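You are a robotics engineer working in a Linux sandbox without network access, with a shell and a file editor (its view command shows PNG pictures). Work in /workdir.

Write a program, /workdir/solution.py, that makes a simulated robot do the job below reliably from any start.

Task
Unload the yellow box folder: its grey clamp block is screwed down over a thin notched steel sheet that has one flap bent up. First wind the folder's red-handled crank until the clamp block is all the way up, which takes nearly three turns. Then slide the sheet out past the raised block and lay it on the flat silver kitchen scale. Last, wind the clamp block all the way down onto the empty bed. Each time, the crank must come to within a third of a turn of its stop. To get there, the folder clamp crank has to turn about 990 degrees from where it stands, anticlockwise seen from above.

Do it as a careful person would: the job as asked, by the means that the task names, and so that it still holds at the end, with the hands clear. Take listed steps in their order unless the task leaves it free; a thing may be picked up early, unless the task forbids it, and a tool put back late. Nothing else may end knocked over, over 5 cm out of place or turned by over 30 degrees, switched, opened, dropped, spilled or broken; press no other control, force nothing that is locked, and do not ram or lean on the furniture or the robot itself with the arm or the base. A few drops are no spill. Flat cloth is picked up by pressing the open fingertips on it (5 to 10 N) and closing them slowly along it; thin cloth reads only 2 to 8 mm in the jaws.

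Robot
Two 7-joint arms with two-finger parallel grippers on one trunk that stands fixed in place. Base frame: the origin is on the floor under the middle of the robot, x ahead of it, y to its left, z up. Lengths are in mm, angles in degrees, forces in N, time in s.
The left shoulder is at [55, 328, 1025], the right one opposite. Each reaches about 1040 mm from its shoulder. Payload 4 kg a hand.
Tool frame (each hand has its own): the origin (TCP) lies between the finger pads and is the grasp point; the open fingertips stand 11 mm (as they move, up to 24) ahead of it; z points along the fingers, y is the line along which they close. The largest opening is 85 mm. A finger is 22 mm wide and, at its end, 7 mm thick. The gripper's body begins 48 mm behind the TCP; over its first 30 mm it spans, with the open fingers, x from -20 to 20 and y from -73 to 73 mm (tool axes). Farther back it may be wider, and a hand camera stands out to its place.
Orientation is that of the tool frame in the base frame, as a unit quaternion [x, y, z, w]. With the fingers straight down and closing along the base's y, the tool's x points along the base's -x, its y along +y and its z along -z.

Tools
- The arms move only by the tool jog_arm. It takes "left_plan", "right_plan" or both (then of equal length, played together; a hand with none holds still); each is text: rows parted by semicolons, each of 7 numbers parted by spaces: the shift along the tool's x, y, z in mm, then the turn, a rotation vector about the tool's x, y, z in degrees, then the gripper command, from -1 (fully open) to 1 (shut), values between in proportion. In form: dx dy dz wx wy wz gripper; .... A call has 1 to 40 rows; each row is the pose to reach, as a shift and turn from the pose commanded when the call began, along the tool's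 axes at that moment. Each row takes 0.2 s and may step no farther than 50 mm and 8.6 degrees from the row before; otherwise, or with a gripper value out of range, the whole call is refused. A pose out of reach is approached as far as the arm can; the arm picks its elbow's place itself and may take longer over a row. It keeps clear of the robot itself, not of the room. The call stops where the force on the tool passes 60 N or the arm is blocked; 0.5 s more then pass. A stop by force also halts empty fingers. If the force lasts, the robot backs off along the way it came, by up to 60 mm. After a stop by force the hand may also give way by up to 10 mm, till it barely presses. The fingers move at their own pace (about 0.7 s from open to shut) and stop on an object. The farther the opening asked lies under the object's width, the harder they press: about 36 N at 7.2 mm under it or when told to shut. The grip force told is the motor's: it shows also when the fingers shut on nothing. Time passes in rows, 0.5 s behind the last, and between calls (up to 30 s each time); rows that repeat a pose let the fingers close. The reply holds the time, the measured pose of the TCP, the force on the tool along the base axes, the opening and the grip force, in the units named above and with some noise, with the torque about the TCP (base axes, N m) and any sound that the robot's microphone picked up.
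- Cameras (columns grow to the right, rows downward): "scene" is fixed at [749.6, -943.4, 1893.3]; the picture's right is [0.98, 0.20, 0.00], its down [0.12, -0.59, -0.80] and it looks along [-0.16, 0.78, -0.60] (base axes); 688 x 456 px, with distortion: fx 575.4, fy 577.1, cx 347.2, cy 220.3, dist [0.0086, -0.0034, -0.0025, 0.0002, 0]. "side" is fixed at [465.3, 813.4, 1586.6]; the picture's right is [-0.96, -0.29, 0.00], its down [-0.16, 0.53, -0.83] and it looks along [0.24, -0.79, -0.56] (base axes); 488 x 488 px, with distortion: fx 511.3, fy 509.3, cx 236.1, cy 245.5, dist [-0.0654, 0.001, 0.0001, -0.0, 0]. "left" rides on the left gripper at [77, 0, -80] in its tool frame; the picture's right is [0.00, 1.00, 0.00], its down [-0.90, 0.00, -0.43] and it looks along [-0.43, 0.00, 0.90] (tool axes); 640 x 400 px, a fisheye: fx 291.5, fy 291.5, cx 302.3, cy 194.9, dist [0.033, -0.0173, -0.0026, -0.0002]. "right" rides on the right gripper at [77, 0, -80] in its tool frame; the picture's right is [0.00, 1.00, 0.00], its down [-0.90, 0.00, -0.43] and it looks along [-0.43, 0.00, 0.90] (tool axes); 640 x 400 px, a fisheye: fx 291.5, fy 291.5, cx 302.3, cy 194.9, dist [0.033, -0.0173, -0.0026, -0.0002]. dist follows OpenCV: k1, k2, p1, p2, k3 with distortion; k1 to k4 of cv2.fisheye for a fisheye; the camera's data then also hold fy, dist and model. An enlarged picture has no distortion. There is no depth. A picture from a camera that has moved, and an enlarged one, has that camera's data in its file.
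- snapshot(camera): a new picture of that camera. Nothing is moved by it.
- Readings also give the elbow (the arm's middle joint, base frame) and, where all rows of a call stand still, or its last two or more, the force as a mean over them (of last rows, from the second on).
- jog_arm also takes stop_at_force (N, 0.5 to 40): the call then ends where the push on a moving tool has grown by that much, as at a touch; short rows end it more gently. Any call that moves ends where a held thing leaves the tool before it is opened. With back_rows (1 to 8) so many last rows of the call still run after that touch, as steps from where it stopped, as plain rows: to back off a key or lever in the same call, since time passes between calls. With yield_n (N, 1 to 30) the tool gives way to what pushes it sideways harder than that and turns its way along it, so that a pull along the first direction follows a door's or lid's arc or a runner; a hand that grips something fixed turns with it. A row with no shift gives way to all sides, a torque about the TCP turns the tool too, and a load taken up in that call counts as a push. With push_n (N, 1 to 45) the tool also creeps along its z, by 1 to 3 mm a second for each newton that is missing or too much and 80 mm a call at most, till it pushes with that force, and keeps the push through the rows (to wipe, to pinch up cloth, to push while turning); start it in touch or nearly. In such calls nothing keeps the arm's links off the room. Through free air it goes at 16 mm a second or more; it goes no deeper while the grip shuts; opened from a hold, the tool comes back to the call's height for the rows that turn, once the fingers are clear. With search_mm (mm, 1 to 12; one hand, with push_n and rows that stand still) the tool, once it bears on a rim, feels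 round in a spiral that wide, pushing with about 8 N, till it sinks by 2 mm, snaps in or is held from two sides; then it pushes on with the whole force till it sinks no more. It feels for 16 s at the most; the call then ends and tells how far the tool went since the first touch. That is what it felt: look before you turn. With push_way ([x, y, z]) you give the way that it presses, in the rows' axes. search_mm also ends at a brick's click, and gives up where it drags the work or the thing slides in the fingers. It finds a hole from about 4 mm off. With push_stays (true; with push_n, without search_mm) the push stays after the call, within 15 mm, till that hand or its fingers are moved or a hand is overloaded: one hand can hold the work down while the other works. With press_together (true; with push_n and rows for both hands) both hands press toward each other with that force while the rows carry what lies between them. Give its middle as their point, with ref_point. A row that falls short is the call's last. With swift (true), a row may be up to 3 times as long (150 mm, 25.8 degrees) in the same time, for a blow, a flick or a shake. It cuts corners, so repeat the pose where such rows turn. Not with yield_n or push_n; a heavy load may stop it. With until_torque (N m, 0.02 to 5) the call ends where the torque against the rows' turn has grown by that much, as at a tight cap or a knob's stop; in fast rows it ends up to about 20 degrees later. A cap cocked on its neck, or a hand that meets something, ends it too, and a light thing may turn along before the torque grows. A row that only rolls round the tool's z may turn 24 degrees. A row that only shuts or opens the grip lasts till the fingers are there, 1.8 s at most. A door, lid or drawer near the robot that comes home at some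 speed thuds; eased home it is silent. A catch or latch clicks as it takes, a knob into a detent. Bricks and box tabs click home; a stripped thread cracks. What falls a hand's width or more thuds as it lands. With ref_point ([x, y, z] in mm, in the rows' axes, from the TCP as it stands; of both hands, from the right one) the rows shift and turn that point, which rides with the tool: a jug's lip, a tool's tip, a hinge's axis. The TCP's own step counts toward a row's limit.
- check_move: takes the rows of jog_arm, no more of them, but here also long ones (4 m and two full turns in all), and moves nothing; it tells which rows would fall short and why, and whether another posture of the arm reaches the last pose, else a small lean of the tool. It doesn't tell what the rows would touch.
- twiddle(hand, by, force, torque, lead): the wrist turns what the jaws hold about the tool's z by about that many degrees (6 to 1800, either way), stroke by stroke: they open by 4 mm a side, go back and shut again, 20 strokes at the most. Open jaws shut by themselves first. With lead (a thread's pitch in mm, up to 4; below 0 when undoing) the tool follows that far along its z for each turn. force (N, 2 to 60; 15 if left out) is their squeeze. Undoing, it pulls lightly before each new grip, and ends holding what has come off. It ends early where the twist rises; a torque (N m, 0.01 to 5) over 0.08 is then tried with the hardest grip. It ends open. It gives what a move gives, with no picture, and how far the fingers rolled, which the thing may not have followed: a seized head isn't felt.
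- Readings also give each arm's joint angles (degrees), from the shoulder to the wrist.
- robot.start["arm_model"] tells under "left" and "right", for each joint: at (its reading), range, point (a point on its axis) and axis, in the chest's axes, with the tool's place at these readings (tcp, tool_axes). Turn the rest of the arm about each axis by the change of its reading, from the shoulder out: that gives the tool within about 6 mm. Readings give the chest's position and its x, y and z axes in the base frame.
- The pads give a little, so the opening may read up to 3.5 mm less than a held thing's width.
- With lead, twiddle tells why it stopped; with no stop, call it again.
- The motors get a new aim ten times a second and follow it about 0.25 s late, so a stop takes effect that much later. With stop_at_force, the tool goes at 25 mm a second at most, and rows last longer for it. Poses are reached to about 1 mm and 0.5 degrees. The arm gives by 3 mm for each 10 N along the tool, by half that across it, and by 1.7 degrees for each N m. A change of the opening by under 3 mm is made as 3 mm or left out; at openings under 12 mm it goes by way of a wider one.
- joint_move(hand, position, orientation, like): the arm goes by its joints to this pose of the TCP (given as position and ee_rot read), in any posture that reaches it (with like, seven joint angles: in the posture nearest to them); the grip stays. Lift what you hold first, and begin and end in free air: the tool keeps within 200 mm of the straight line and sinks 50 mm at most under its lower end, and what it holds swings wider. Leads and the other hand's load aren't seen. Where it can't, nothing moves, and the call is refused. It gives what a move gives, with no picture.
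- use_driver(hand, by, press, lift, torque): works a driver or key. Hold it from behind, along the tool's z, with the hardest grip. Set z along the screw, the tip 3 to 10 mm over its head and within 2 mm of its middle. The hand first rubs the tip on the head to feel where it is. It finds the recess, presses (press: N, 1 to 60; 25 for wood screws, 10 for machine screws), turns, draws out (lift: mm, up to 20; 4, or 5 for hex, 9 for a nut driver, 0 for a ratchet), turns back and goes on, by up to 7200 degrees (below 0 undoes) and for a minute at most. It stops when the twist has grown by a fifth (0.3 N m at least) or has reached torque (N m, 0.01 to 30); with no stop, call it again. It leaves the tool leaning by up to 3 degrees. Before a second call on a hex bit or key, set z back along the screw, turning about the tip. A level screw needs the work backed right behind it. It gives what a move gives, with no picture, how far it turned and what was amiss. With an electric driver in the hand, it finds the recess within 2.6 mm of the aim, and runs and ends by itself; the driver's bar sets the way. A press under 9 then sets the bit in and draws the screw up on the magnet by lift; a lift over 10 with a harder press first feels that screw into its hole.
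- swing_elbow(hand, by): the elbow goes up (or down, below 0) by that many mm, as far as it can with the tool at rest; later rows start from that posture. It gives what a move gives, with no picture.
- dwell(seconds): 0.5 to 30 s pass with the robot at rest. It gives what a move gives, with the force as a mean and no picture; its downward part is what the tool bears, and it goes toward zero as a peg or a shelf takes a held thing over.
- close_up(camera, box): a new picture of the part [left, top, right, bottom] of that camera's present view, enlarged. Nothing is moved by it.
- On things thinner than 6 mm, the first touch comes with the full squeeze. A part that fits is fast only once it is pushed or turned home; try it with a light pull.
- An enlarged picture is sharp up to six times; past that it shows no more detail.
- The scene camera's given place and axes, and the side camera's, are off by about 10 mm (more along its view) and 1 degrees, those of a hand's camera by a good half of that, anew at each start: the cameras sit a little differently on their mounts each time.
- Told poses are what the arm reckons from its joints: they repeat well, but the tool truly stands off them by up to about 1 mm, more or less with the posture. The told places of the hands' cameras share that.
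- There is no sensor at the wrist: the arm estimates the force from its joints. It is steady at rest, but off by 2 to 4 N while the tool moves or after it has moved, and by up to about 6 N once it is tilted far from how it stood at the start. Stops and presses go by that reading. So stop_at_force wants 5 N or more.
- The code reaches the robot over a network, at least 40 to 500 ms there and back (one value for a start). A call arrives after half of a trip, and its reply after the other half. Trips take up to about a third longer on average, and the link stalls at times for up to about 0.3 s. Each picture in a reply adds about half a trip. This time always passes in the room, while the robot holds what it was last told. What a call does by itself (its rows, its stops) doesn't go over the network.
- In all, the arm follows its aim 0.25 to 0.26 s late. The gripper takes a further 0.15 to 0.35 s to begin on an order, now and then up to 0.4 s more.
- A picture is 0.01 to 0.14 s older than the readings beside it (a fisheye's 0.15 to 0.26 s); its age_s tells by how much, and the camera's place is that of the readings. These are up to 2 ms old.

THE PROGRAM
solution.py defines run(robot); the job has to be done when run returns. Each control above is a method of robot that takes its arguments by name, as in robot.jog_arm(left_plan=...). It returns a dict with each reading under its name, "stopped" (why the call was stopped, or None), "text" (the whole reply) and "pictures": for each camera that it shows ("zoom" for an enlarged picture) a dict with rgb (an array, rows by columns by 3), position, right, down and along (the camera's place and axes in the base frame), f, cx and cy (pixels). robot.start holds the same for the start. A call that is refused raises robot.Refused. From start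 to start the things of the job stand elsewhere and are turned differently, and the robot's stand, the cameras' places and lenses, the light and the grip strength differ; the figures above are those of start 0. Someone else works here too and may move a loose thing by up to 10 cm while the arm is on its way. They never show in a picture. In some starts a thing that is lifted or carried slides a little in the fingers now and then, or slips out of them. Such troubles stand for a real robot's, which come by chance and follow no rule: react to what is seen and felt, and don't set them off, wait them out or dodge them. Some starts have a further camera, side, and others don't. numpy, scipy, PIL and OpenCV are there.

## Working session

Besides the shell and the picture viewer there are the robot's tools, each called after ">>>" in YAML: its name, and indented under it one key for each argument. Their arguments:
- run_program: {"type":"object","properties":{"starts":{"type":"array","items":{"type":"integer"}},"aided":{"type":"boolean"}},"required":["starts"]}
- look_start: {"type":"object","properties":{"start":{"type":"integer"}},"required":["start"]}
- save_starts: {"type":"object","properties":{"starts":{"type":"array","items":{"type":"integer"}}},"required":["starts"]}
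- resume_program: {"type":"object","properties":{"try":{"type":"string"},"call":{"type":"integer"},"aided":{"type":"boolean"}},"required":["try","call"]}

Start 0 reads:
time_s: 0.0
left_position: [373.9, 335.1, 1129.4]
left_ee_rot: [0.0, 1.0, 0.0, 0.001]
left_ft_force: [0.0, 0.0, 0.0]
left_moment: [0.0, 0.0, 0.0]
left_grip_width: 85.2
left_grasp_force: 0.0
left_joint angles: [-109.4, -21.4, -76.9, 89.9, -20.9, 94.8, -148.4]
left_elbow: [103.1, 176.2, 1414.1]
right_position: [373.8, -334.7, 1129.1]
right_ee_rot: [0.001, 1.0, 0.001, 0.0]
right_ft_force: [0.0, 0.0, 0.0]
right_moment: [0.0, 0.0, 0.0]
right_grip_width: 85.2
right_grasp_force: 0.1
right_joint angles: [104.7, -28.0, 70.0, 92.8, 26.3, 96.7, 146.1]
right_elbow: [118.0, -513.8, 1399.0]
chest position: [0.1, -0.1, 1024.8]
chest axes: [[1.0, 0.0, 0.0], [0.0, 1.0, 0.0], [0.0, 0.0, 1.0]]
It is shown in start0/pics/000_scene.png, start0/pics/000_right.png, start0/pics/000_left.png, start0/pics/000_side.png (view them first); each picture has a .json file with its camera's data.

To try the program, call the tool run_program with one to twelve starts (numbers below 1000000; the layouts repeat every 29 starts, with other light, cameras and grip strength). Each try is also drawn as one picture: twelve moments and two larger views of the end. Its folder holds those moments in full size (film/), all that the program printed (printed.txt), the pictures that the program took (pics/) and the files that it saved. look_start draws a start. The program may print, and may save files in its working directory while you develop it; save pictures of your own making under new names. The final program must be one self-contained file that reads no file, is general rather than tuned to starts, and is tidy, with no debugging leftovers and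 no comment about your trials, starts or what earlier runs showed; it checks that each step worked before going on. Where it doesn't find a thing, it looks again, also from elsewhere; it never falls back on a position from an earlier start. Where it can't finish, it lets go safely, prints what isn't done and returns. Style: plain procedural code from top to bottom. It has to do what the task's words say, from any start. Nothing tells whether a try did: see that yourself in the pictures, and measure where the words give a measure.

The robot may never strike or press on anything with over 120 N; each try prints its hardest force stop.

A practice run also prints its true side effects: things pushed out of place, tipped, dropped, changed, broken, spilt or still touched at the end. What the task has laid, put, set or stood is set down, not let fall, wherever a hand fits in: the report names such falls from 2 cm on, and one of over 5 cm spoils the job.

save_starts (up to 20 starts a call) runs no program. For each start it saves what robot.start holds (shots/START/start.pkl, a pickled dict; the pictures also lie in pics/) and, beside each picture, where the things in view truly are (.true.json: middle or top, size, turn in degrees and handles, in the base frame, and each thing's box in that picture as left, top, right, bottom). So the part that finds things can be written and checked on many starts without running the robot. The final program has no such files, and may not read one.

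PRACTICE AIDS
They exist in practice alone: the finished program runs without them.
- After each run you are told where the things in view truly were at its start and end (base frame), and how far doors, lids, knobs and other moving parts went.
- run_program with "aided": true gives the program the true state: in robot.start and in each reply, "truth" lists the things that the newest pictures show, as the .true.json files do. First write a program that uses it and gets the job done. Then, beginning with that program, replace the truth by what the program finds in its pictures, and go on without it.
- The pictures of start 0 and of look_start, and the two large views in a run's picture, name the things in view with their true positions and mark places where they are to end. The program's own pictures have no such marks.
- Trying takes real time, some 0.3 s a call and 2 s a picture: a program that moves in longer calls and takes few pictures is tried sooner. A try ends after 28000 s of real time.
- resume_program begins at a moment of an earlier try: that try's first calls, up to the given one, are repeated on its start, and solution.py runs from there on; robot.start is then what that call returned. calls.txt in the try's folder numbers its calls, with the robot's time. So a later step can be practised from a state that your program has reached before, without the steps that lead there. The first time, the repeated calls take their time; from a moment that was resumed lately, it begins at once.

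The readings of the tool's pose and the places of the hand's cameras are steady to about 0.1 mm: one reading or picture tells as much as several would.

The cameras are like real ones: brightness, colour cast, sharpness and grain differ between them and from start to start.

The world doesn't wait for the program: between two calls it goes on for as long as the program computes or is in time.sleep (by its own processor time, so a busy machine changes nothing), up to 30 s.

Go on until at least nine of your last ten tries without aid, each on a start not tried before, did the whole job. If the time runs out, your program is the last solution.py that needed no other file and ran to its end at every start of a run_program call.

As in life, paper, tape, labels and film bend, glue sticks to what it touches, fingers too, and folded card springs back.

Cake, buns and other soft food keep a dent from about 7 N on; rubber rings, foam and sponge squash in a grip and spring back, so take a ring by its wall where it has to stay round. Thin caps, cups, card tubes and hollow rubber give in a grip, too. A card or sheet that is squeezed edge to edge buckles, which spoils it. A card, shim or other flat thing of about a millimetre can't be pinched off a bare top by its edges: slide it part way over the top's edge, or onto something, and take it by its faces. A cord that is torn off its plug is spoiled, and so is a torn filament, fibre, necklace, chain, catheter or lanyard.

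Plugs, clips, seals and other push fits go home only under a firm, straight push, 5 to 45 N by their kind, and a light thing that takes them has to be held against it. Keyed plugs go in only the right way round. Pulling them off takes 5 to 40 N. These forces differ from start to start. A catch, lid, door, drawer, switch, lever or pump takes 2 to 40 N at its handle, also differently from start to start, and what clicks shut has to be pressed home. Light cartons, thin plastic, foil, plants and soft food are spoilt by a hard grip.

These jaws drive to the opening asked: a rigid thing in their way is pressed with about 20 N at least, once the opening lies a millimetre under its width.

```bash
cd /workdir; ls -laR . | head -50; cat start0/pics/*.json | head -150; nproc; free -g; python3 -c "import cv2, scipy, numpy, sys; print(cv2.__version__, scipy.__version__, numpy.__version__, sys.version)"
```

```text
.:
total 16
drwxr-xr-x  4 agent agent 4096 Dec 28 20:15 .
drwxr-xr-x 22 root  root  4096 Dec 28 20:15 ..
drwxr-xr-x  2 agent agent 4096 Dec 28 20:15 pics
drwxr-xr-x  3 agent agent 4096 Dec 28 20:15 start0

./pics:
total 8
drwxr-xr-x 2 agent agent 4096 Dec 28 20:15 .
drwxr-xr-x 4 agent agent 4096 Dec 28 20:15 ..

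./start0:
total 12
drwxr-xr-x 3 agent agent 4096 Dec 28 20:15 .
drwxr-xr-x 4 agent agent 4096 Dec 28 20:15 ..
drwxr-xr-x 2 agent agent 4096 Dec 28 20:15 pics

./start0/pics:
total 1436
drwxr-xr-x 2 agent agent   4096 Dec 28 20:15 .
drwxr-xr-x 3 agent agent   4096 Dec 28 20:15 ..
-rw-r--r-- 1 agent agent    269 Jan  1  1970 000_left.json
-rw-r--r-- 1 agent agent 302706 Jan  1  1970 000_left.png
-rw-r--r-- 1 agent agent    271 Jan  1  1970 000_right.json
-rw-r--r-- 1 agent agent 309093 Jan  1  1970 000_right.png
-rw-r--r-- 1 agent agent    275 Jan  1  1970 000_scene.json
-rw-r--r-- 1 agent agent 479269 Jan  1  1970 000_scene.png
-rw-r--r-- 1 agent agent    272 Jan  1  1970 000_side.json
-rw-r--r-- 1 agent agent 347640 Jan  1  1970 000_side.png
{"position": [296.5, 335.1, 1209.7], "right": [0.0008, 1.0, 0.0002], "down": [0.902, -0.0008, 0.4317], "along": [0.4317, -0.0002, -0.902], "f": 291.5, "cx": 302.3, "cy": 194.9, "fy": 291.5, "dist": [0.033, -0.0173, -0.0026, -0.0002], "model": "fisheye", "age_s": 0.198}{"position": [297.5, -335.3, 1208.7], "right": [0.0021, 1.0, 0.0017], "down": [0.9026, -0.0026, 0.4305], "along": [0.4305, 0.0007, -0.9026], "f": 291.5, "cx": 302.3, "cy": 194.9, "fy": 291.5, "dist": [0.033, -0.0173, -0.0026, -0.0002], "model": "fisheye", "age_s": 0.177}{"position": [749.6, -943.4, 1893.3], "right": [0.9795, 0.2013, 0.0], "down": [0.1212, -0.5897, -0.7985], "along": [-0.1607, 0.7821, -0.6021], "f": 575.4, "cx": 347.2, "cy": 220.3, "fy": 577.1, "dist": [0.0086, -0.0034, -0.0025, 0.0002, 0], "model": "radial", "age_s": 0.029}{"position": [465.3, 813.4, 1586.6], "right": [-0.9559, -0.2937, 0.0], "down": [-0.1643, 0.5349, -0.8288], "along": [0.2434, -0.7922, -0.5596], "f": 511.3, "cx": 236.1, "cy": 245.5, "fy": 509.3, "dist": [-0.0654, 0.001, 0.0001, -0.0,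 0], "model": "radial", "age_s": 0.035}2
               total        used        free      shared  buff/cache   available
Mem:               3           0           3           0           0           3
Swap:              0           0           0
4.12.0 1.16.1 2.3.5 3.13.15 (main, Aug  5 2026, 12:25:43) [GCC 15.3.0]
```

View /workdir/start0/pics/000_scene.png

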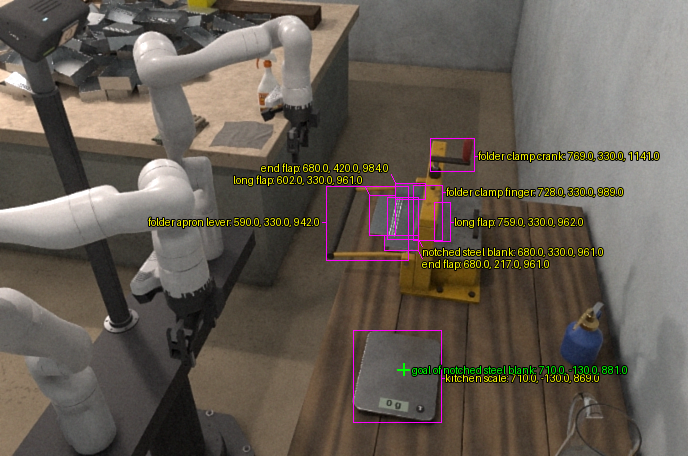

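View /workdir/start0/pics/000_right.png

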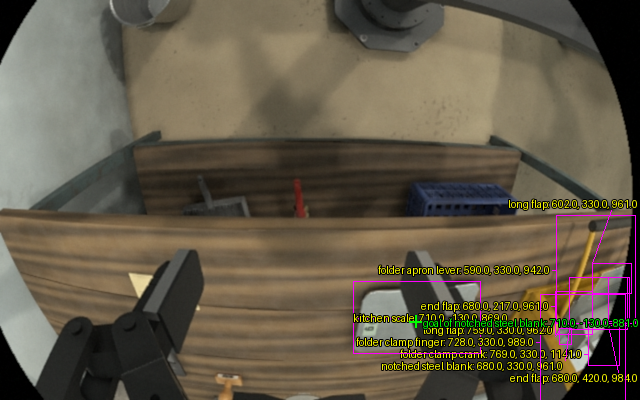

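View /workdir/start0/pics/000_left.png

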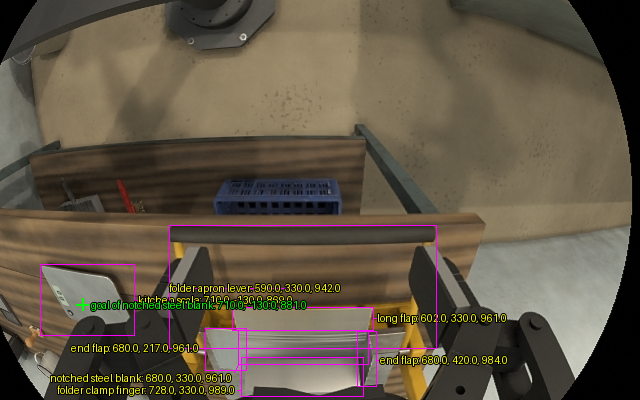

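View /workdir/start0/pics/000_side.png

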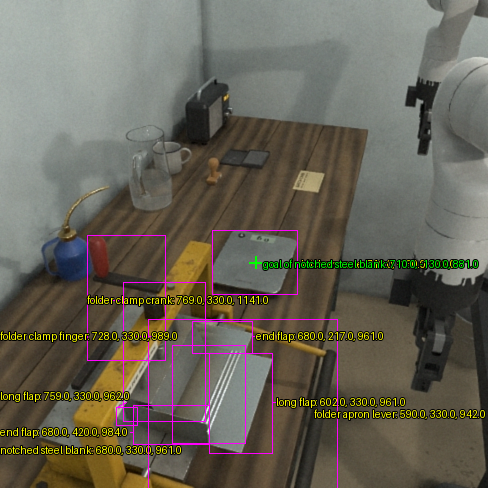

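>>> save_starts:
  starts: [0,1,2,3,4,5,6,7,8,9,10,11,12,13,14,15,16,17,18,19]

```text
shots/0: start.pkl, pics/000_scene.true.json, pics/000_right.true.json, pics/000_left.true.json, pics/000_side.true.json
shots/1: start.pkl, pics/000_scene.true.json, pics/000_right.true.json, pics/000_left.true.json, pics/000_side.true.json
shots/2: start.pkl, pics/000_scene.true.json, pics/000_right.true.json, pics/000_left.true.json, pics/000_side.true.json
shots/3: start.pkl, pics/000_scene.true.json, pics/000_right.true.json, pics/000_left.true.json, pics/000_side.true.json
shots/4: start.pkl, pics/000_scene.true.json, pics/000_right.true.json, pics/000_left.true.json, pics/000_side.true.json
shots/5: start.pkl, pics/000_scene.true.json, pics/000_right.true.json, pics/000_left.true.json, pics/000_side.true.json
shots/6: start.pkl, pics/000_scene.true.json, pics/000_right.true.json, pics/000_left.true.json, pics/000_side.true.json
shots/7: start.pkl, pics/000_scene.true.json, pics/000_right.true.json, pics/000_left.true.json, pics/000_side.true.json
shots/8: start.pkl, pics/000_scene.true.json, pics/000_right.true.json, pics/000_left.true.json, pics/000_side.true.json
shots/9: start.pkl, pics/000_scene.true.json, pics/000_right.true.json, pics/000_left.true.json, pics/000_side.true.json
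shots/10: start.pkl, pics/000_scene.true.json, pics/000_right.true.json, pics/000_left.true.json, pics/000_side.true.json
shots/11: start.pkl, pics/000_scene.true.json, pics/000_right.true.json, pics/000_left.true.json, pics/000_side.true.json
shots/12: start.pkl, pics/000_scene.true.json, pics/000_right.true.json, pics/000_left.true.json, pics/000_side.true.json
shots/13: start.pkl, pics/000_scene.true.json, pics/000_right.true.json, pics/000_left.true.json, pics/000_side.true.json
shots/14: start.pkl, pics/000_scene.true.json, pics/000_right.true.json, pics/000_left.true.json, pics/000_side.true.json
shots/15: start.pkl, pics/000_scene.true.json, pics/000_right.true.json, pics/000_left.true.json, pics/000_side.true.json
shots/16: start.pkl, pics/000_scene.true.json, pics/000_right.true.json, pics/000_left.true.json, pics/000_side.true.json
shots/17: start.pkl, pics/000_scene.true.json, pics/000_right.true.json, pics/000_left.true.json, pics/000_side.true.json
shots/18: start.pkl, pics/000_scene.true.json, pics/000_right.true.json, pics/000_left.true.json, pics/000_side.true.json
shots/19: start.pkl, pics/000_scene.true.json, pics/000_right.true.json, pics/000_left.true.json, pics/000_side.true.json
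```

```bash
cd /workdir; ls -R shots/0; cat shots/0/pics/000_scene.true.json; echo; python3 -c "
import pickle
d=pickle.load(open('shots/0/start.pkl','rb'))
for k,v in d.items():
    if k=='pictures':
        for c,p in v.items(): print(c,{a:(b if a!='rgb' else b.shape) for a,b in p.items()})
    else: print(k,repr(v))
"
```

```text
shots/0:
pics
start.pkl

shots/0/pics:
000_left.json
000_left.png
000_left.true.json
000_right.json
000_right.png
000_right.true.json
000_scene.json
000_scene.png
000_scene.true.json
000_side.json
000_side.png
000_side.true.json
{"time_s": 0.0, "things": [{"name": "folder clamp crank", "centre": [769.0, 330.0, 1141.0], "handles": [[805.0, 330.0, 1187.0]], "moves": "turns", "axis": [0.0, 0.0, 1.0], "pivot": [732.0, 330.0, 1122.0], "now": 90.0, "shut_open": [0.0, 1080.0], "box": [430, 138, 474, 171]}, {"name": "notched steel blank", "centre": [680.0, 330.0, 961.0], "size": [180.0, 110.0, 1.0], "yaw": 90.0, "tilt": 0, "foot_top_z": [960.0, 961.0], "box": [387, 197, 418, 239]}, {"name": "kitchen scale", "centre": [710.0, -130.0, 869.0], "size": [170.0, 220.0, 18.0], "yaw": 0.0, "tilt": 0, "foot_top_z": [860.0, 878.0], "box": [353, 330, 441, 422]}, {"name": "long flap", "centre": [602.0, 330.0, 961.0], "handles": [[586.0, 330.0, 961.0]], "moves": "turns", "axis": [0.0, 1.0, 0.0], "pivot": [625.0, 330.0, 961.0], "now": 0.0, "shut_open": [0.0, 90.0], "box": [369, 195, 395, 235]}, {"name": "folder apron lever", "centre": [590.0, 330.0, 942.0], "handles": [[490.0, 330.0, 925.0]], "moves": "turns", "axis": [0.0, 1.0, 0.0], "pivot": [690.0, 330.0, 960.0], "now": -0.0, "shut_open": [0.0, 93.0], "box": [326, 186, 408, 260]}, {"name": "end flap", "centre": [680.0, 420.0, 984.0], "handles": [[680.0, 420.0, 1000.0]], "moves": "turns", "axis": [1.0, 0.0, 0.0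], "pivot": [680.0, 420.0, 961.0], "now": 90.0, "shut_open": [0.0, 90.0], "box": [395, 183, 425, 199]}, {"name": "end flap", "centre": [680.0, 217.0, 961.0], "handles": [[680.0, 201.0, 961.0]], "moves": "turns", "axis": [-1.0, 0.0, 0.0], "pivot": [680.0, 240.0, 961.0], "now": 1.0, "shut_open": [0.0, 90.0], "box": [384, 235, 418, 250]}, {"name": "folder clamp finger", "centre": [728.0, 330.0, 989.0], "moves": "slides", "axis": [0.0, 0.0, 1.0], "now": 2.0, "shut_open": [0.0, 24.0], "box": [413, 185, 442, 240]}, {"name": "long flap", "centre": [759.0, 330.0, 962.0], "handles": [[774.0, 330.0, 963.0]], "moves": "turns", "axis": [0.0, -1.0, 0.0], "pivot": [735.0, 330.0, 960.0], "now": 3.2, "shut_open": [0.0, 90.0], "box": [434, 202, 450, 241]}]}
stopped None
text 'time_s: 0.0\nleft_position: [373.9, 335.1, 1129.4]\nleft_ee_rot: [0.0, 1.0, 0.0, 0.001]\nleft_ft_force: [0.0, 0.0, 0.0]\nleft_moment: [0.0, 0.0, 0.0]\nleft_grip_width: 85.2\nleft_grasp_force: 0.0\nleft_joint angles: [-109.4, -21.4, -76.9, 89.9, -20.9, 94.8, -148.4]\nleft_elbow: [103.1, 176.2, 1414.1]\nright_position: [373.8, -334.7, 1129.1]\nright_ee_rot: [0.001, 1.0, 0.001, 0.0]\nright_ft_force: [0.0, 0.0, 0.0]\nright_moment: [0.0, 0.0, 0.0]\nright_grip_width: 85.2\nright_grasp_force: 0.1\nright_joint angles: [104.7, -28.0, 70.0, 92.8, 26.3, 96.7, 146.1]\nright_elbow: [118.0, -513.8, 1399.0]\nchest position: [0.1, -0.1, 1024.8]\nchest axes: [[1.0, 0.0, 0.0], [0.0, 1.0, 0.0], [0.0, 0.0, 1.0]]'
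time_s 0.0
left_position [373.9, 335.1, 1129.4]
left_ee_rot [0.0, 1.0, 0.0, 0.001]
left_ft_force [0.0, 0.0, 0.0]
left_moment [0.0, 0.0, 0.0]
left_grip_width 85.2
left_grasp_force 0.0
left_joint angles [-109.4, -21.4, -76.9, 89.9, -20.9, 94.8, -148.4]
left_elbow [103.1, 176.2, 1414.1]
right_position [373.8, -334.7, 1129.1]
right_ee_rot [0.001, 1.0, 0.001, 0.0]
right_ft_force [0.0, 0.0, 0.0]
right_moment [0.0, 0.0, 0.0]
right_grip_width 85.2
right_grasp_force 0.1
right_joint angles [104.7, -28.0, 70.0, 92.8, 26.3, 96.7, 146.1]
right_elbow [118.0, -513.8, 1399.0]
chest position [0.1, -0.1, 1024.8]
chest axes [[1.0, 0.0, 0.0], [0.0, 1.0, 0.0], [0.0, 0.0, 1.0]]
scene {'position': array([ 749.6, -943.4, 1893.3]), 'right': array([0.9795, 0.2013, 0.    ]), 'down': array([ 0.1212, -0.5897, -0.7985]), 'along': array([-0.1607,  0.7821, -0.6021]), 'f': 575.4, 'cx': 347.2, 'cy': 220.3, 'fy': 577.1, 'dist': array([ 0.0086, -0.0034, -0.0025,  0.0002,  0.    ]), 'model': 'radial', 'age_s': 0.029, 'rgb': (456, 688, 3)}
right {'position': array([ 297.5, -335.3, 1208.7]), 'right': array([0.0021, 1.    , 0.0017]), 'down': array([ 0.9026, -0.0026,  0.4305]), 'along': array([ 4.305e-01,  7.000e-04, -9.026e-01]), 'f': 291.5, 'cx': 302.3, 'cy': 194.9, 'fy': 291.5, 'dist': array([ 0.033 , -0.0173, -0.0026, -0.0002]), 'model': 'fisheye', 'age_s': 0.177, 'rgb': (400, 640, 3)}
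left {'position': array([ 296.5,  335.1, 1209.7]), 'right': array([8.e-04, 1.e+00, 2.e-04]), 'down': array([ 9.020e-01, -8.000e-04,  4.317e-01]), 'along': array([ 4.317e-01, -2.000e-04, -9.020e-01]), 'f': 291.5, 'cx': 302.3, 'cy': 194.9, 'fy': 291.5, 'dist': array([ 0.033 , -0.0173, -0.0026, -0.0002]), 'model': 'fisheye', 'age_s': 0.198, 'rgb': (400, 640, 3)}
side {'position': array([ 465.3,  813.4, 1586.6]), 'right': array([-0.9559, -0.2937,  0.    ]), 'down': array([-0.1643,  0.5349, -0.8288]), 'along': array([ 0.2434, -0.7922, -0.5596]), 'f': 511.3, 'cx': 236.1, 'cy': 245.5, 'fy': 509.3, 'dist': array([-0.0654,  0.001 ,  0.0001, -0.    ,  0.    ]), 'model': 'radial', 'age_s': 0.035, 'rgb': (488, 488, 3)}
arm_model {'left': {'at': [-109.36, -21.4, -76.86, 89.85, -20.92, 94.81, -148.38], 'range': [[-175.0, 175.0], [-126.0, 126.0], [-175.0, 175.0], [2.0, 145.0], [-175.0, 175.0], [-117.0, 117.0], [-175.0, 175.0]], 'point': [[60.0, 330.0, -128.4], [54.9, 328.2, 0.0], [74.4, 253.7, 195.9], [103.1, 176.3, 389.5], [283.3, 280.0, 405.0], [373.3, 335.1, 414.1], [373.7, 335.1, 246.6]], 'axis': [[0.0, 0.0, -1.0], [-0.9434, -0.3316, 0.0], [0.121, -0.3443, 0.931], [-0.5151, 0.78, 0.3554], [0.8488, 0.5217, 0.0854], [-0.5236, 0.852, -0.0004], [0.0016, 0.0005, -1.0]], 'slides': [False, False, False, False, False, False, False], 'tcp': [373.9, 335.2, 104.6], 'tool_axes': [[-1.0, 0.0008, -0.0016], [0.0008, 1.0, 0.0005], [0.0016, 0.0005, -1.0]]}, 'right': {'at': [104.69, -28.04, 69.97, 92.83, 26.34, 96.67, 146.09], 'range': [[-175.0, 175.0], [-126.0, 126.0], [-175.0, 175.0], [2.0, 145.0], [-175.0, 175.0], [-117.0, 117.0], [-175.0, 175.0]], 'point': [[60.0, -330.0, -128.4], [65.2, -328.6, 0.0], [96.4, -422.7, 185.7], [118.1, -513.8, 374.2], [286.6, -394.1, 401.4], [374.0, -335.4, 413.9],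 [373.9, -335.0, 246.4]], 'axis': [[0.0, 0.0, 1.0], [-0.9673, -0.2535, 0.0], [-0.1192, 0.4547, -0.8826], [-0.5415, 0.7153, 0.4417], [-0.8253, -0.5524, -0.1173], [-0.5563, 0.831, 0.0012], [-0.0002, -0.0016, 1.0]], 'slides': [False, False, False, False, False, False, False], 'tcp': [373.9, -334.8, 104.4], 'tool_axes': [[-1.0, 0.0019, -0.0002], [0.0019, 1.0, 0.0016], [0.0002, 0.0016, -1.0]]}}
```

```bash
cd /workdir; python3 -c "
import json,pickle,glob
for s in range(20):
    T={}
    for c in ['scene','left','right','side']:
        try: j=json.load(open(f'shots/{s}/pics/000_{c}.true.json'))
        except: continue
        for t in j['things']:
            T[(t['name'],tuple(t['centre']))]=t
    d=pickle.load(open(f'shots/{s}/start.pkl','rb'))
    print('---',s,list(d['pictures']),d['left_position'],d['right_position'],d['chest position'], d['pictures']['scene']['position'],d['pictures']['scene']['rgb'].shape,d['pictures']['scene']['f'])
    for k,t in T.items():
        print('   ',{a:b for a,b in t.items() if a not in('box','moves','shut_open','tilt')})
" | cut -c1-220 | head -120
python3 -c "
from PIL import Image
for part in range(2):
  W=Image.new('RGB',(2000,1600))
  for i in range(10):
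    s=part*10+i
    im=Image.open(f'shots/{s}/pics/000_scene.png'); im.thumbnail((666,400)); W.paste(im,((i%3)*666,(i//3)*400))
  W.save(f'pics/m{part}.png')
"
```

```text
--- 0 ['scene', 'right', 'left', 'side'] [373.9, 335.1, 1129.4] [373.8, -334.7, 1129.1] [0.1, -0.1, 1024.8] [ 749.6 -943.4 1893.3] (456, 688, 3) 575.4
    {'name': 'folder clamp crank', 'centre': [769.0, 330.0, 1141.0], 'handles': [[805.0, 330.0, 1187.0]], 'axis': [0.0, 0.0, 1.0], 'pivot': [732.0, 330.0, 1122.0], 'now': 90.0}
    {'name': 'notched steel blank', 'centre': [680.0, 330.0, 961.0], 'size': [180.0, 110.0, 1.0], 'yaw': 90.0, 'foot_top_z': [960.0, 961.0]}
    {'name': 'kitchen scale', 'centre': [710.0, -130.0, 869.0], 'size': [170.0, 220.0, 18.0], 'yaw': 0.0, 'foot_top_z': [860.0, 878.0]}
    {'name': 'long flap', 'centre': [602.0, 330.0, 961.0], 'handles': [[586.0, 330.0, 961.0]], 'axis': [0.0, 1.0, 0.0], 'pivot': [625.0, 330.0, 961.0], 'now': 0.0}
    {'name': 'folder apron lever', 'centre': [590.0, 330.0, 942.0], 'handles': [[490.0, 330.0, 925.0]], 'axis': [0.0, 1.0, 0.0], 'pivot': [690.0, 330.0, 960.0], 'now': -0.0}
    {'name': 'end flap', 'centre': [680.0, 420.0, 984.0], 'handles': [[680.0, 420.0, 1000.0]], 'axis': [1.0, 0.0, 0.0], 'pivot': [680.0, 420.0, 961.0], 'now': 90.0}
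    {'name': 'end flap', 'centre': [680.0, 217.0, 961.0], 'handles': [[680.0, 201.0, 961.0]], 'axis': [-1.0, 0.0, 0.0], 'pivot': [680.0, 240.0, 961.0], 'now': 1.0}
    {'name': 'folder clamp finger', 'centre': [728.0, 330.0, 989.0], 'axis': [0.0, 0.0, 1.0], 'now': 2.0}
    {'name': 'long flap', 'centre': [759.0, 330.0, 962.0], 'handles': [[774.0, 330.0, 963.0]], 'axis': [0.0, -1.0, 0.0], 'pivot': [735.0, 330.0, 960.0], 'now': 3.2}
--- 1 ['scene', 'right', 'left', 'side'] [373.3, 335.4, 1129.3] [373.8, -334.9, 1129.7] [-0.0, -0.1, 1024.7] [ 679.5  511.3 1846.4] (456, 688, 3) 614.9
    {'name': 'folder clamp crank', 'centre': [719.0, 230.0, 1141.0], 'handles': [[755.0, 230.0, 1187.0]], 'axis': [0.0, 0.0, 1.0], 'pivot': [682.0, 230.0, 1122.0], 'now': 90.0}
    {'name': 'notched steel blank', 'centre': [630.0, 230.0, 961.0], 'size': [180.0, 110.0, 1.0], 'yaw': 90.0, 'foot_top_z': [960.0, 961.0]}
    {'name': 'kitchen scale', 'centre': [660.0, -230.0, 869.0], 'size': [170.0, 220.0, 18.0], 'yaw': 0.0, 'foot_top_z': [860.0, 878.0]}
    {'name': 'long flap', 'centre': [552.0, 230.0, 961.0], 'handles': [[536.0, 230.0, 961.0]], 'axis': [0.0, 1.0, 0.0], 'pivot': [575.0, 230.0, 961.0], 'now': 0.0}
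    {'name': 'folder apron lever', 'centre': [540.0, 230.0, 942.0], 'handles': [[440.0, 230.0, 925.0]], 'axis': [0.0, 1.0, 0.0], 'pivot': [640.0, 230.0, 960.0], 'now': -0.0}
    {'name': 'end flap', 'centre': [630.0, 320.0, 984.0], 'handles': [[630.0, 320.0, 1000.0]], 'axis': [1.0, 0.0, 0.0], 'pivot': [630.0, 320.0, 961.0], 'now': 90.0}
    {'name': 'folder clamp finger', 'centre': [678.0, 230.0, 989.0], 'axis': [0.0, 0.0, 1.0], 'now': 2.0}
    {'name': 'end flap', 'centre': [630.0, 117.0, 961.0], 'handles': [[630.0, 101.0, 961.0]], 'axis': [-1.0, 0.0, 0.0], 'pivot': [630.0, 140.0, 961.0], 'now': 1.0}
    {'name': 'long flap', 'centre': [709.0, 230.0, 962.0], 'handles': [[724.0, 230.0, 963.0]], 'axis': [0.0, -1.0, 0.0], 'pivot': [685.0, 230.0, 960.0], 'now': 3.2}
    {'name': 'kitchen scale tare button', 'centre': [715.0, -316.0, 879.0], 'handles': [[715.0, -316.0, 881.0]], 'axis': [0.0, 0.0, -1.0], 'now': -0.0}
--- 2 ['scene', 'right', 'left', 'side'] [374.1, 335.5, 1129.0] [373.6, -335.2, 1129.2] [0.0, -0.1, 1024.8] [ 650.4 -682.1 1750. ] (456, 688, 3) 382.6
    {'name': 'folder clamp crank', 'centre': [719.0, 180.0, 1141.0], 'handles': [[755.0, 180.0, 1187.0]], 'axis': [0.0, 0.0, 1.0], 'pivot': [682.0, 180.0, 1122.0], 'now': 90.0}
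    {'name': 'notched steel blank', 'centre': [630.0, 180.0, 961.0], 'size': [180.0, 110.0, 1.0], 'yaw': 90.0, 'foot_top_z': [960.0, 961.0]}
    {'name': 'kitchen scale', 'centre': [660.0, -280.0, 869.0], 'size': [170.0, 220.0, 18.0], 'yaw': 0.0, 'foot_top_z': [860.0, 878.0]}
    {'name': 'long flap', 'centre': [552.0, 180.0, 961.0], 'handles': [[536.0, 180.0, 961.0]], 'axis': [0.0, 1.0, 0.0], 'pivot': [575.0, 180.0, 961.0], 'now': 0.0}
    {'name': 'folder apron lever', 'centre': [540.0, 180.0, 942.0], 'handles': [[440.0, 180.0, 925.0]], 'axis': [0.0, 1.0, 0.0], 'pivot': [640.0, 180.0, 960.0], 'now': -0.0}
    {'name': 'end flap', 'centre': [630.0, 270.0, 984.0], 'handles': [[630.0, 270.0, 1000.0]], 'axis': [1.0, 0.0, 0.0], 'pivot': [630.0, 270.0, 961.0], 'now': 90.0}
    {'name': 'folder clamp finger', 'centre': [678.0, 180.0, 989.0], 'axis': [0.0, 0.0, 1.0], 'now': 2.0}
    {'name': 'long flap', 'centre': [709.0, 180.0, 962.0], 'handles': [[724.0, 180.0, 963.0]], 'axis': [0.0, -1.0, 0.0], 'pivot': [685.0, 180.0, 960.0], 'now': 3.2}
    {'name': 'end flap', 'centre': [630.0, 67.0, 961.0], 'handles': [[630.0, 51.0, 961.0]], 'axis': [-1.0, 0.0, 0.0], 'pivot': [630.0, 90.0, 961.0], 'now': 1.0}
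    {'name': 'kitchen scale tare button', 'centre': [715.0, -366.0, 879.0], 'handles': [[715.0, -366.0, 881.0]], 'axis': [0.0, 0.0, -1.0], 'now': -0.0}
--- 3 ['scene', 'right', 'left', 'side'] [373.9, 335.7, 1129.2] [373.9, -335.9, 1130.0] [-0.1, 0.0, 1024.8] [1046.9  445.1 1808.3] (456, 688, 3) 565.0
    {'name': 'folder clamp crank', 'centre': [869.0, 130.0, 1141.0], 'handles': [[905.0, 130.0, 1187.0]], 'axis': [0.0, 0.0, 1.0], 'pivot': [832.0, 130.0, 1122.0], 'now': 90.0}
    {'name': 'notched steel blank', 'centre': [780.0, 130.0, 961.0], 'size': [180.0, 110.0, 1.0], 'yaw': 90.0, 'foot_top_z': [960.0, 961.0]}
    {'name': 'kitchen scale', 'centre': [810.0, -330.0, 869.0], 'size': [170.0, 220.0, 18.0], 'yaw': 0.0, 'foot_top_z': [860.0, 878.0]}
    {'name': 'folder apron lever', 'centre': [690.0, 130.0, 942.0], 'handles': [[590.0, 130.0, 925.0]], 'axis': [0.0, 1.0, 0.0], 'pivot': [790.0, 130.0, 960.0], 'now': -0.0}
    {'name': 'long flap', 'centre': [702.0, 130.0, 961.0], 'handles': [[686.0, 130.0, 961.0]], 'axis': [0.0, 1.0, 0.0], 'pivot': [725.0, 130.0, 961.0], 'now': 0.0}
    {'name': 'end flap', 'centre': [780.0, 220.0, 984.0], 'handles': [[780.0, 220.0, 1000.0]], 'axis': [1.0, 0.0, 0.0], 'pivot': [780.0, 220.0, 961.0], 'now': 90.0}
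--- 4 ['scene', 'right', 'left', 'side'] [373.2, 335.3, 1129.2] [373.6, -335.3, 1129.4] [-0.0, 0.1, 1024.8] [ 684.9 -508.1 1851.2] (456, 688, 3) 392.4
    {'name': 'folder clamp crank', 'centre': [719.0, 230.0, 1141.0], 'handles': [[755.0, 230.0, 1187.0]], 'axis': [0.0, 0.0, 1.0], 'pivot': [682.0, 230.0, 1122.0], 'now': 90.0}
    {'name': 'notched steel blank', 'centre': [630.0, 230.0, 961.0], 'size': [180.0, 110.0, 1.0], 'yaw': 90.0, 'foot_top_z': [960.0, 961.0]}
    {'name': 'kitchen scale', 'centre': [660.0, -230.0, 869.0], 'size': [170.0, 220.0, 18.0], 'yaw': 0.0, 'foot_top_z': [860.0, 878.0]}
    {'name': 'long flap', 'centre': [552.0, 230.0, 961.0], 'handles': [[536.0, 230.0, 961.0]], 'axis': [0.0, 1.0, 0.0], 'pivot': [575.0, 230.0, 961.0], 'now': 0.0}
    {'name': 'folder apron lever', 'centre': [540.0, 230.0, 942.0], 'handles': [[440.0, 230.0, 925.0]], 'axis': [0.0, 1.0, 0.0], 'pivot': [640.0, 230.0, 960.0], 'now': -0.0}
    {'name': 'end flap', 'centre': [630.0, 320.0, 984.0], 'handles': [[630.0, 320.0, 1000.0]], 'axis': [1.0, 0.0, 0.0], 'pivot': [630.0, 320.0, 961.0], 'now': 90.0}
    {'name': 'folder clamp finger', 'centre': [678.0, 230.0, 989.0], 'axis': [0.0, 0.0, 1.0], 'now': 2.0}
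    {'name': 'end flap', 'centre': [630.0, 117.0, 961.0], 'handles': [[630.0, 101.0, 961.0]], 'axis': [-1.0, 0.0, 0.0], 'pivot': [630.0, 140.0, 961.0], 'now': 1.0}
    {'name': 'long flap', 'centre': [709.0, 230.0, 962.0], 'handles': [[724.0, 230.0, 963.0]], 'axis': [0.0, -1.0, 0.0], 'pivot': [685.0, 230.0, 960.0], 'now': 3.2}
    {'name': 'kitchen scale tare button', 'centre': [715.0, -316.0, 879.0], 'handles': [[715.0, -316.0, 881.0]], 'axis': [0.0, 0.0, -1.0], 'now': -0.0}
--- 5 ['scene', 'right', 'left', 'side'] [373.5, 335.2, 1129.4] [373.7, -336.0, 1128.6] [-0.1, 0.0, 1024.8] [  784.  -1112.6  1737.2] (456, 688, 3) 555.5
    {'name': 'folder clamp crank', 'centre': [819.0, 180.0, 1141.0], 'handles': [[855.0, 180.0, 1187.0]], 'axis': [0.0, 0.0, 1.0], 'pivot': [782.0, 180.0, 1122.0], 'now': 90.0}
    {'name': 'notched steel blank', 'centre': [730.0, 180.0, 961.0], 'size': [180.0, 110.0, 1.0], 'yaw': 90.0, 'foot_top_z': [960.0, 961.0]}
    {'name': 'kitchen scale', 'centre': [760.0, -280.0, 869.0], 'size': [170.0, 220.0, 18.0], 'yaw': 0.0, 'foot_top_z': [860.0, 878.0]}
    {'name': 'long flap', 'centre': [652.0, 180.0, 961.0], 'handles': [[636.0, 180.0, 961.0]], 'axis': [0.0, 1.0, 0.0], 'pivot': [675.0, 180.0, 961.0], 'now': 0.0}
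    {'name': 'folder apron lever', 'centre': [640.0, 180.0, 942.0], 'handles': [[540.0, 180.0, 925.0]], 'axis': [0.0, 1.0, 0.0], 'pivot': [740.0, 180.0, 960.0], 'now': -0.0}
    {'name': 'end flap', 'centre': [730.0, 270.0, 984.0], 'handles': [[730.0, 270.0, 1000.0]], 'axis': [1.0, 0.0, 0.0], 'pivot': [730.0, 270.0, 961.0], 'now': 90.0}
--- 6 ['scene', 'right', 'left', 'side'] [373.5, 335.4, 1129.2] [373.7, -335.5, 1129.0] [0.1, 0.0, 1024.8] [ 423.2  509.8 1836.2] (456, 688, 3) 628.9
    {'name': 'folder clamp crank', 'centre': [819.0, 230.0, 1141.0], 'handles': [[855.0, 230.0, 1187.0]], 'axis': [0.0, 0.0, 1.0], 'pivot': [782.0, 230.0, 1122.0], 'now': 90.0}
    {'name': 'notched steel blank', 'centre': [730.0, 230.0, 961.0], 'size': [180.0, 110.0, 1.0], 'yaw': 90.0, 'foot_top_z': [960.0, 961.0]}
    {'name': 'kitchen scale', 'centre': [760.0, -230.0, 869.0], 'size': [170.0, 220.0, 18.0], 'yaw': 0.0, 'foot_top_z': [860.0, 878.0]}
    {'name': 'long flap', 'centre': [652.0, 230.0, 961.0], 'handles': [[636.0, 230.0, 961.0]], 'axis': [0.0, 1.0, 0.0], 'pivot': [675.0, 230.0, 961.0], 'now': 0.0}
    {'name': 'folder apron lever', 'centre': [640.0, 230.0, 942.0], 'handles': [[540.0, 230.0, 925.0]], 'axis': [0.0, 1.0, 0.0], 'pivot': [740.0, 230.0, 960.0], 'now': -0.0}
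    {'name': 'end flap', 'centre': [730.0, 320.0, 984.0], 'handles': [[730.0, 320.0, 1000.0]], 'axis': [1.0, 0.0, 0.0], 'pivot': [730.0, 320.0, 961.0], 'now': 90.0}
    {'name': 'folder clamp finger', 'centre': [778.0, 230.0, 989.0], 'axis': [0.0, 0.0, 1.0], 'now': 2.0}
--- 7 ['scene', 'right', 'left', 'side'] [373.8, 335.3, 1129.3] [373.3, -335.4, 1129.0] [-0.1, 0.1, 1025.0] [ 890.1  438.5 1871. ] (456, 688, 3) 524.8
    {'name': 'folder clamp crank', 'centre': [719.0, 330.0, 1141.0], 'handles': [[755.0, 330.0, 1187.0]], 'axis': [0.0, 0.0, 1.0], 'pivot': [682.0, 330.0, 1122.0], 'now': 90.0}
    {'name': 'notched steel blank', 'centre': [630.0, 330.0, 961.0], 'size': [180.0, 110.0, 1.0], 'yaw': 90.0, 'foot_top_z': [960.0, 961.0]}
    {'name': 'kitchen scale', 'centre': [660.0, -130.0, 869.0], 'size': [170.0, 220.0, 18.0], 'yaw': 0.0, 'foot_top_z': [860.0, 878.0]}
    {'name': 'long flap', 'centre': [552.0, 330.0, 961.0], 'handles': [[536.0, 330.0, 961.0]], 'axis': [0.0, 1.0, 0.0], 'pivot': [575.0, 330.0, 961.0], 'now': 0.0}
    {'name': 'folder apron lever', 'centre': [540.0, 330.0, 942.0], 'handles': [[440.0, 330.0, 925.0]], 'axis': [0.0, 1.0, 0.0], 'pivot': [640.0, 330.0, 960.0], 'now': -0.0}
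    {'name': 'end flap', 'centre': [630.0, 420.0, 984.0], 'handles': [[630.0, 420.0, 1000.0]], 'axis': [1.0, 0.0, 0.0], 'pivot': [630.0, 420.0, 961.0], 'now': 90.0}
    {'name': 'end flap', 'centre': [630.0, 217.0, 961.0], 'handles': [[630.0, 201.0, 961.0]], 'axis': [-1.0, 0.0, 0.0], 'pivot': [630.0, 240.0, 961.0], 'now': 1.0}
    {'name': 'folder clamp finger', 'centre': [678.0, 330.0, 989.0], 'axis': [0.0, 0.0, 1.0], 'now': 2.0}
    {'name': 'long flap', 'centre': [709.0, 330.0, 962.0], 'handles': [[724.0, 330.0, 963.0]], 'axis': [0.0, -1.0, 0.0], 'pivot': [685.0, 330.0, 960.0], 'now': 3.2}
    {'name': 'batch card', 'centre': [610.0, -590.0, 860.0], 'size': [127.0, 76.0, 1.0], 'yaw': -90.0, 'foot_top_z': [860.0, 861.0]}
    {'name': 'kitchen scale tare button', 'centre': [715.0, -216.0, 879.0], 'handles': [[715.0, -216.0, 881.0]], 'axis': [0.0, 0.0, -1.0], 'now': -0.0}
--- 8 ['scene', 'right', 'left', 'side'] [374.0, 335.0, 1129.4] [373.4, -335.8, 1129.3] [-0.2, 0.1, 1024.8] [ 684.9 -719.9 1760. ] (456, 688, 3) 385.2
    {'name': 'folder clamp crank', 'centre': [719.0, 130.0, 1141.0], 'handles': [[755.0, 130.0, 1187.0]], 'axis': [0.0, 0.0, 1.0], 'pivot': [682.0, 130.0, 1122.0], 'now': 90.0}
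    {'name': 'notched steel blank', 'centre': [630.0, 130.0, 961.0], 'size': [180.0, 110.0, 1.0], 'yaw': 90.0, 'foot_top_z': [960.0, 961.0]}
    {'name': 'kitchen scale', 'centre': [660.0, -330.0, 869.0], 'size': [170.0, 220.0, 18.0], 'yaw': 0.0, 'foot_top_z': [860.0, 878.0]}
    {'name': 'end flap', 'centre': [630.0, 220.0, 984.0], 'handles': [[630.0, 220.0, 1000.0]], 'axis': [1.0, 0.0, 0.0], 'pivot': [630.0, 220.0, 961.0], 'now': 90.0}
    {'name': 'long flap', 'centre': [552.0, 130.0, 961.0], 'handles': [[536.0, 130.0, 961.0]], 'axis': [0.0, 1.0, 0.0], 'pivot': [575.0, 130.0, 961.0], 'now': 0.0}
    {'name': 'folder apron lever', 'centre': [540.0, 130.0, 942.0], 'handles': [[440.0, 130.0, 925.0]], 'axis': [0.0, 1.0, 0.0], 'pivot': [640.0, 130.0, 960.0], 'now': -0.0}
    {'name': 'folder clamp finger', 'centre': [678.0, 130.0, 989.0], 'axis': [0.0, 0.0, 1.0], 'now': 2.0}
    {'name': 'long flap', 'centre': [709.0, 130.0, 962.0], 'handles': [[724.0, 130.0, 963.0]], 'axis': [0.0, -1.0, 0.0], 'pivot': [685.0, 130.0, 960.0], 'now': 3.2}
    {'name': 'kitchen scale tare button', 'centre': [715.0, -416.0, 879.0], 'handles': [[715.0, -416.0, 881.0]], 'axis': [0.0, 0.0, -1.0], 'now': -0.0}
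    {'name': 'end flap', 'centre': [630.0, 17.0, 961.0], 'handles': [[630.0, 1.0, 961.0]], 'axis': [-1.0, 0.0, 0.0], 'pivot': [630.0, 40.0, 961.0], 'now': 1.0}
--- 9 ['scene', 'right', 'left', 'side'] [373.8, 334.9, 1129.0] [374.0, -335.7, 1129.1] [-0.2, -0.0, 1024.8] [ 776.5 -691.  1667.2] (456, 688, 3) 386.7
    {'name': 'folder clamp crank', 'centre': [819.0, 230.0, 1141.0], 'handles': [[855.0, 230.0, 1187.0]], 'axis': [0.0, 0.0, 1.0], 'pivot': [782.0, 230.0, 1122.0], 'now': 90.0}
    {'name': 'notched steel blank', 'centre': [730.0, 230.0, 961.0], 'size': [180.0, 110.0, 1.0], 'yaw': 90.0, 'foot_top_z': [960.0, 961.0]}
    {'name': 'kitchen scale', 'centre': [760.0, -230.0, 869.0], 'size': [170.0, 220.0, 18.0], 'yaw': 0.0, 'foot_top_z': [860.0, 878.0]}
    {'name': 'long flap', 'centre': [652.0, 230.0, 961.0], 'handles': [[636.0, 230.0, 961.0]], 'axis': [0.0, 1.0, 0.0], 'pivot': [675.0, 230.0, 961.0], 'now': 0.0}
    {'name': 'folder apron lever', 'centre': [640.0, 230.0, 942.0], 'handles': [[540.0, 230.0, 925.0]], 'axis': [0.0, 1.0, 0.0], 'pivot': [740.0, 230.0, 960.0], 'now': -0.0}
    {'name': 'end flap', 'centre': [730.0, 320.0, 984.0], 'handles': [[730.0, 320.0, 1000.0]], 'axis': [1.0, 0.0, 0.0], 'pivot': [730.0, 320.0, 961.0], 'now': 90.0}
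    {'name': 'folder clamp finger', 'centre': [778.0, 230.0, 989.0], 'axis': [0.0, 0.0, 1.0], 'now': 2.0}
--- 10 ['scene', 'right', 'left', 'side'] [374.1, 335.0, 1129.7] [374.0, -335.3, 1129.4] [0.0, -0.0, 1024.9] [ 729.  -611.  1753.3] (456, 688, 3) 390.4
    {'name': 'folder clamp crank', 'centre': [719.0, 230.0, 1141.0], 'handles': [[755.0, 230.0, 1187.0]], 'axis': [0.0, 0.0, 1.0], 'pivot': [682.0, 230.0, 1122.0], 'now': 90.0}
    {'name': 'notched steel blank', 'centre': [630.0, 230.0, 961.0], 'size': [180.0, 110.0, 1.0], 'yaw': 90.0, 'foot_top_z': [960.0, 961.0]}
    {'name': 'kitchen scale', 'centre': [660.0, -230.0, 869.0], 'size': [170.0, 220.0, 18.0], 'yaw': 0.0, 'foot_top_z': [860.0, 878.0]}
    {'name': 'long flap', 'centre': [552.0, 230.0, 961.0], 'handles': [[536.0, 230.0, 961.0]], 'axis': [0.0, 1.0, 0.0], 'pivot': [575.0, 230.0, 961.0], 'now': 0.0}
    {'name': 'folder apron lever', 'centre': [540.0, 230.0, 942.0], 'handles': [[440.0, 230.0, 925.0]], 'axis': [0.0, 1.0, 0.0], 'pivot': [640.0, 230.0, 960.0], 'now': -0.0}
    {'name': 'end flap', 'centre': [630.0, 320.0, 984.0], 'handles': [[630.0, 320.0, 1000.0]], 'axis': [1.0, 0.0, 0.0], 'pivot': [630.0, 320.0, 961.0], 'now': 90.0}
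    {'name': 'folder clamp finger', 'centre': [678.0, 230.0, 989.0], 'axis': [0.0, 0.0, 1.0], 'now': 2.0}
    {'name': 'end flap', 'centre': [630.0, 117.0, 961.0], 'handles': [[630.0, 101.0, 961.0]], 'axis': [-1.0, 0.0, 0.0], 'pivot': [630.0, 140.0, 961.0], 'now': 1.0}
    {'name': 'long flap', 'centre': [709.0, 230.0, 962.0], 'handles': [[724.0, 230.0, 963.0]], 'axis': [0.0, -1.0, 0.0], 'pivot': [685.0, 230.0, 960.0], 'now': 3.2}
    {'name': 'kitchen scale tare button', 'centre': [715.0, -316.0, 879.0], 'handles': [[715.0, -316.0, 881.0]], 'axis': [0.0, 0.0, -1.0], 'now': -0.0}
--- 11 ['scene', 'right', 'left', 'side'] [373.9, 335.4, 1129.6] [374.4, -334.9, 1129.1] [0.1, 0.1, 1024.7] [ 878.2  655.3 1648. ] (456, 688, 3) 486.4
    {'name': 'folder clamp crank', 'centre': [719.0, 280.0, 1141.0], 'handles': [[755.0, 280.0, 1187.0]], 'axis': [0.0, 0.0, 1.0], 'pivot': [682.0, 280.0, 1122.0], 'now': 90.0}
    {'name': 'notched steel blank', 'centre': [630.0, 280.0, 961.0], 'size': [180.0, 110.0, 1.0], 'yaw': 90.0, 'foot_top_z': [960.0, 961.0]}
    {'name': 'kitchen scale', 'centre': [660.0, -180.0, 869.0], 'size': [170.0, 220.0, 18.0], 'yaw': 0.0, 'foot_top_z': [860.0, 878.0]}
    {'name': 'long flap', 'centre': [552.0, 280.0, 961.0], 'handles': [[536.0, 280.0, 961.0]], 'axis': [0.0, 1.0, 0.0], 'pivot': [575.0, 280.0, 961.0], 'now': 0.0}
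    {'name': 'folder apron lever', 'centre': [540.0, 280.0, 942.0], 'handles': [[440.0, 280.0, 925.0]], 'axis': [0.0, 1.0, 0.0], 'pivot': [640.0, 280.0, 960.0], 'now': -0.0}
    {'name': 'end flap', 'centre': [630.0, 370.0, 984.0], 'handles': [[630.0, 370.0, 1000.0]], 'axis': [1.0, 0.0, 0.0], 'pivot': [630.0, 370.0, 961.0], 'now': 90.0}
    {'name': 'folder clamp finger', 'centre': [678.0, 280.0, 989.0], 'axis': [0.0, 0.0, 1.0], 'now': 2.0}
    {'name': 'end flap', 'centre': [630.0, 167.0, 961.0], 'handles': [[630.0, 151.0, 961.0]], 'axis': [-1.0, 0.0, 0.0], 'pivot': [630.0, 190.0, 961.0], 'now': 1.0}
    {'name': 'long flap', 'centre': [709.0, 280.0, 962.0], 'handles': [[724.0, 280.0, 963.0]], 'axis': [0.0, -1.0, 0.0], 'pivot': [685.0, 280.0, 960.0], 'now': 3.2}
    {'name': 'kitchen scale tare button', 'centre': [715.0, -266.0, 879.0], 'handles': [[715.0, -266.0, 881.0]], 'axis': [0.0, 0.0, -1.0], 'now': -0.0}
--- 12 ['scene', 'right', 'left', 'side'] [373.5, 335.9, 1129.4] [373.7, -335.6, 1129.1] [-0.2, 0.1, 1024.8] [ 625.   601.4 1783.9] (456, 688, 3) 628.9
    {'name': 'folder clamp crank', 'centre': [719.0, 130.0, 1141.0], 'handles': [[755.0, 130.0, 1187.0]], 'axis': [0.0, 0.0, 1.0], 'pivot': [682.0, 130.0, 1122.0], 'now': 90.0}Exception ignored on flushing sys.stdout:
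BrokenPipeError: [Errno 32] Broken pipe
```

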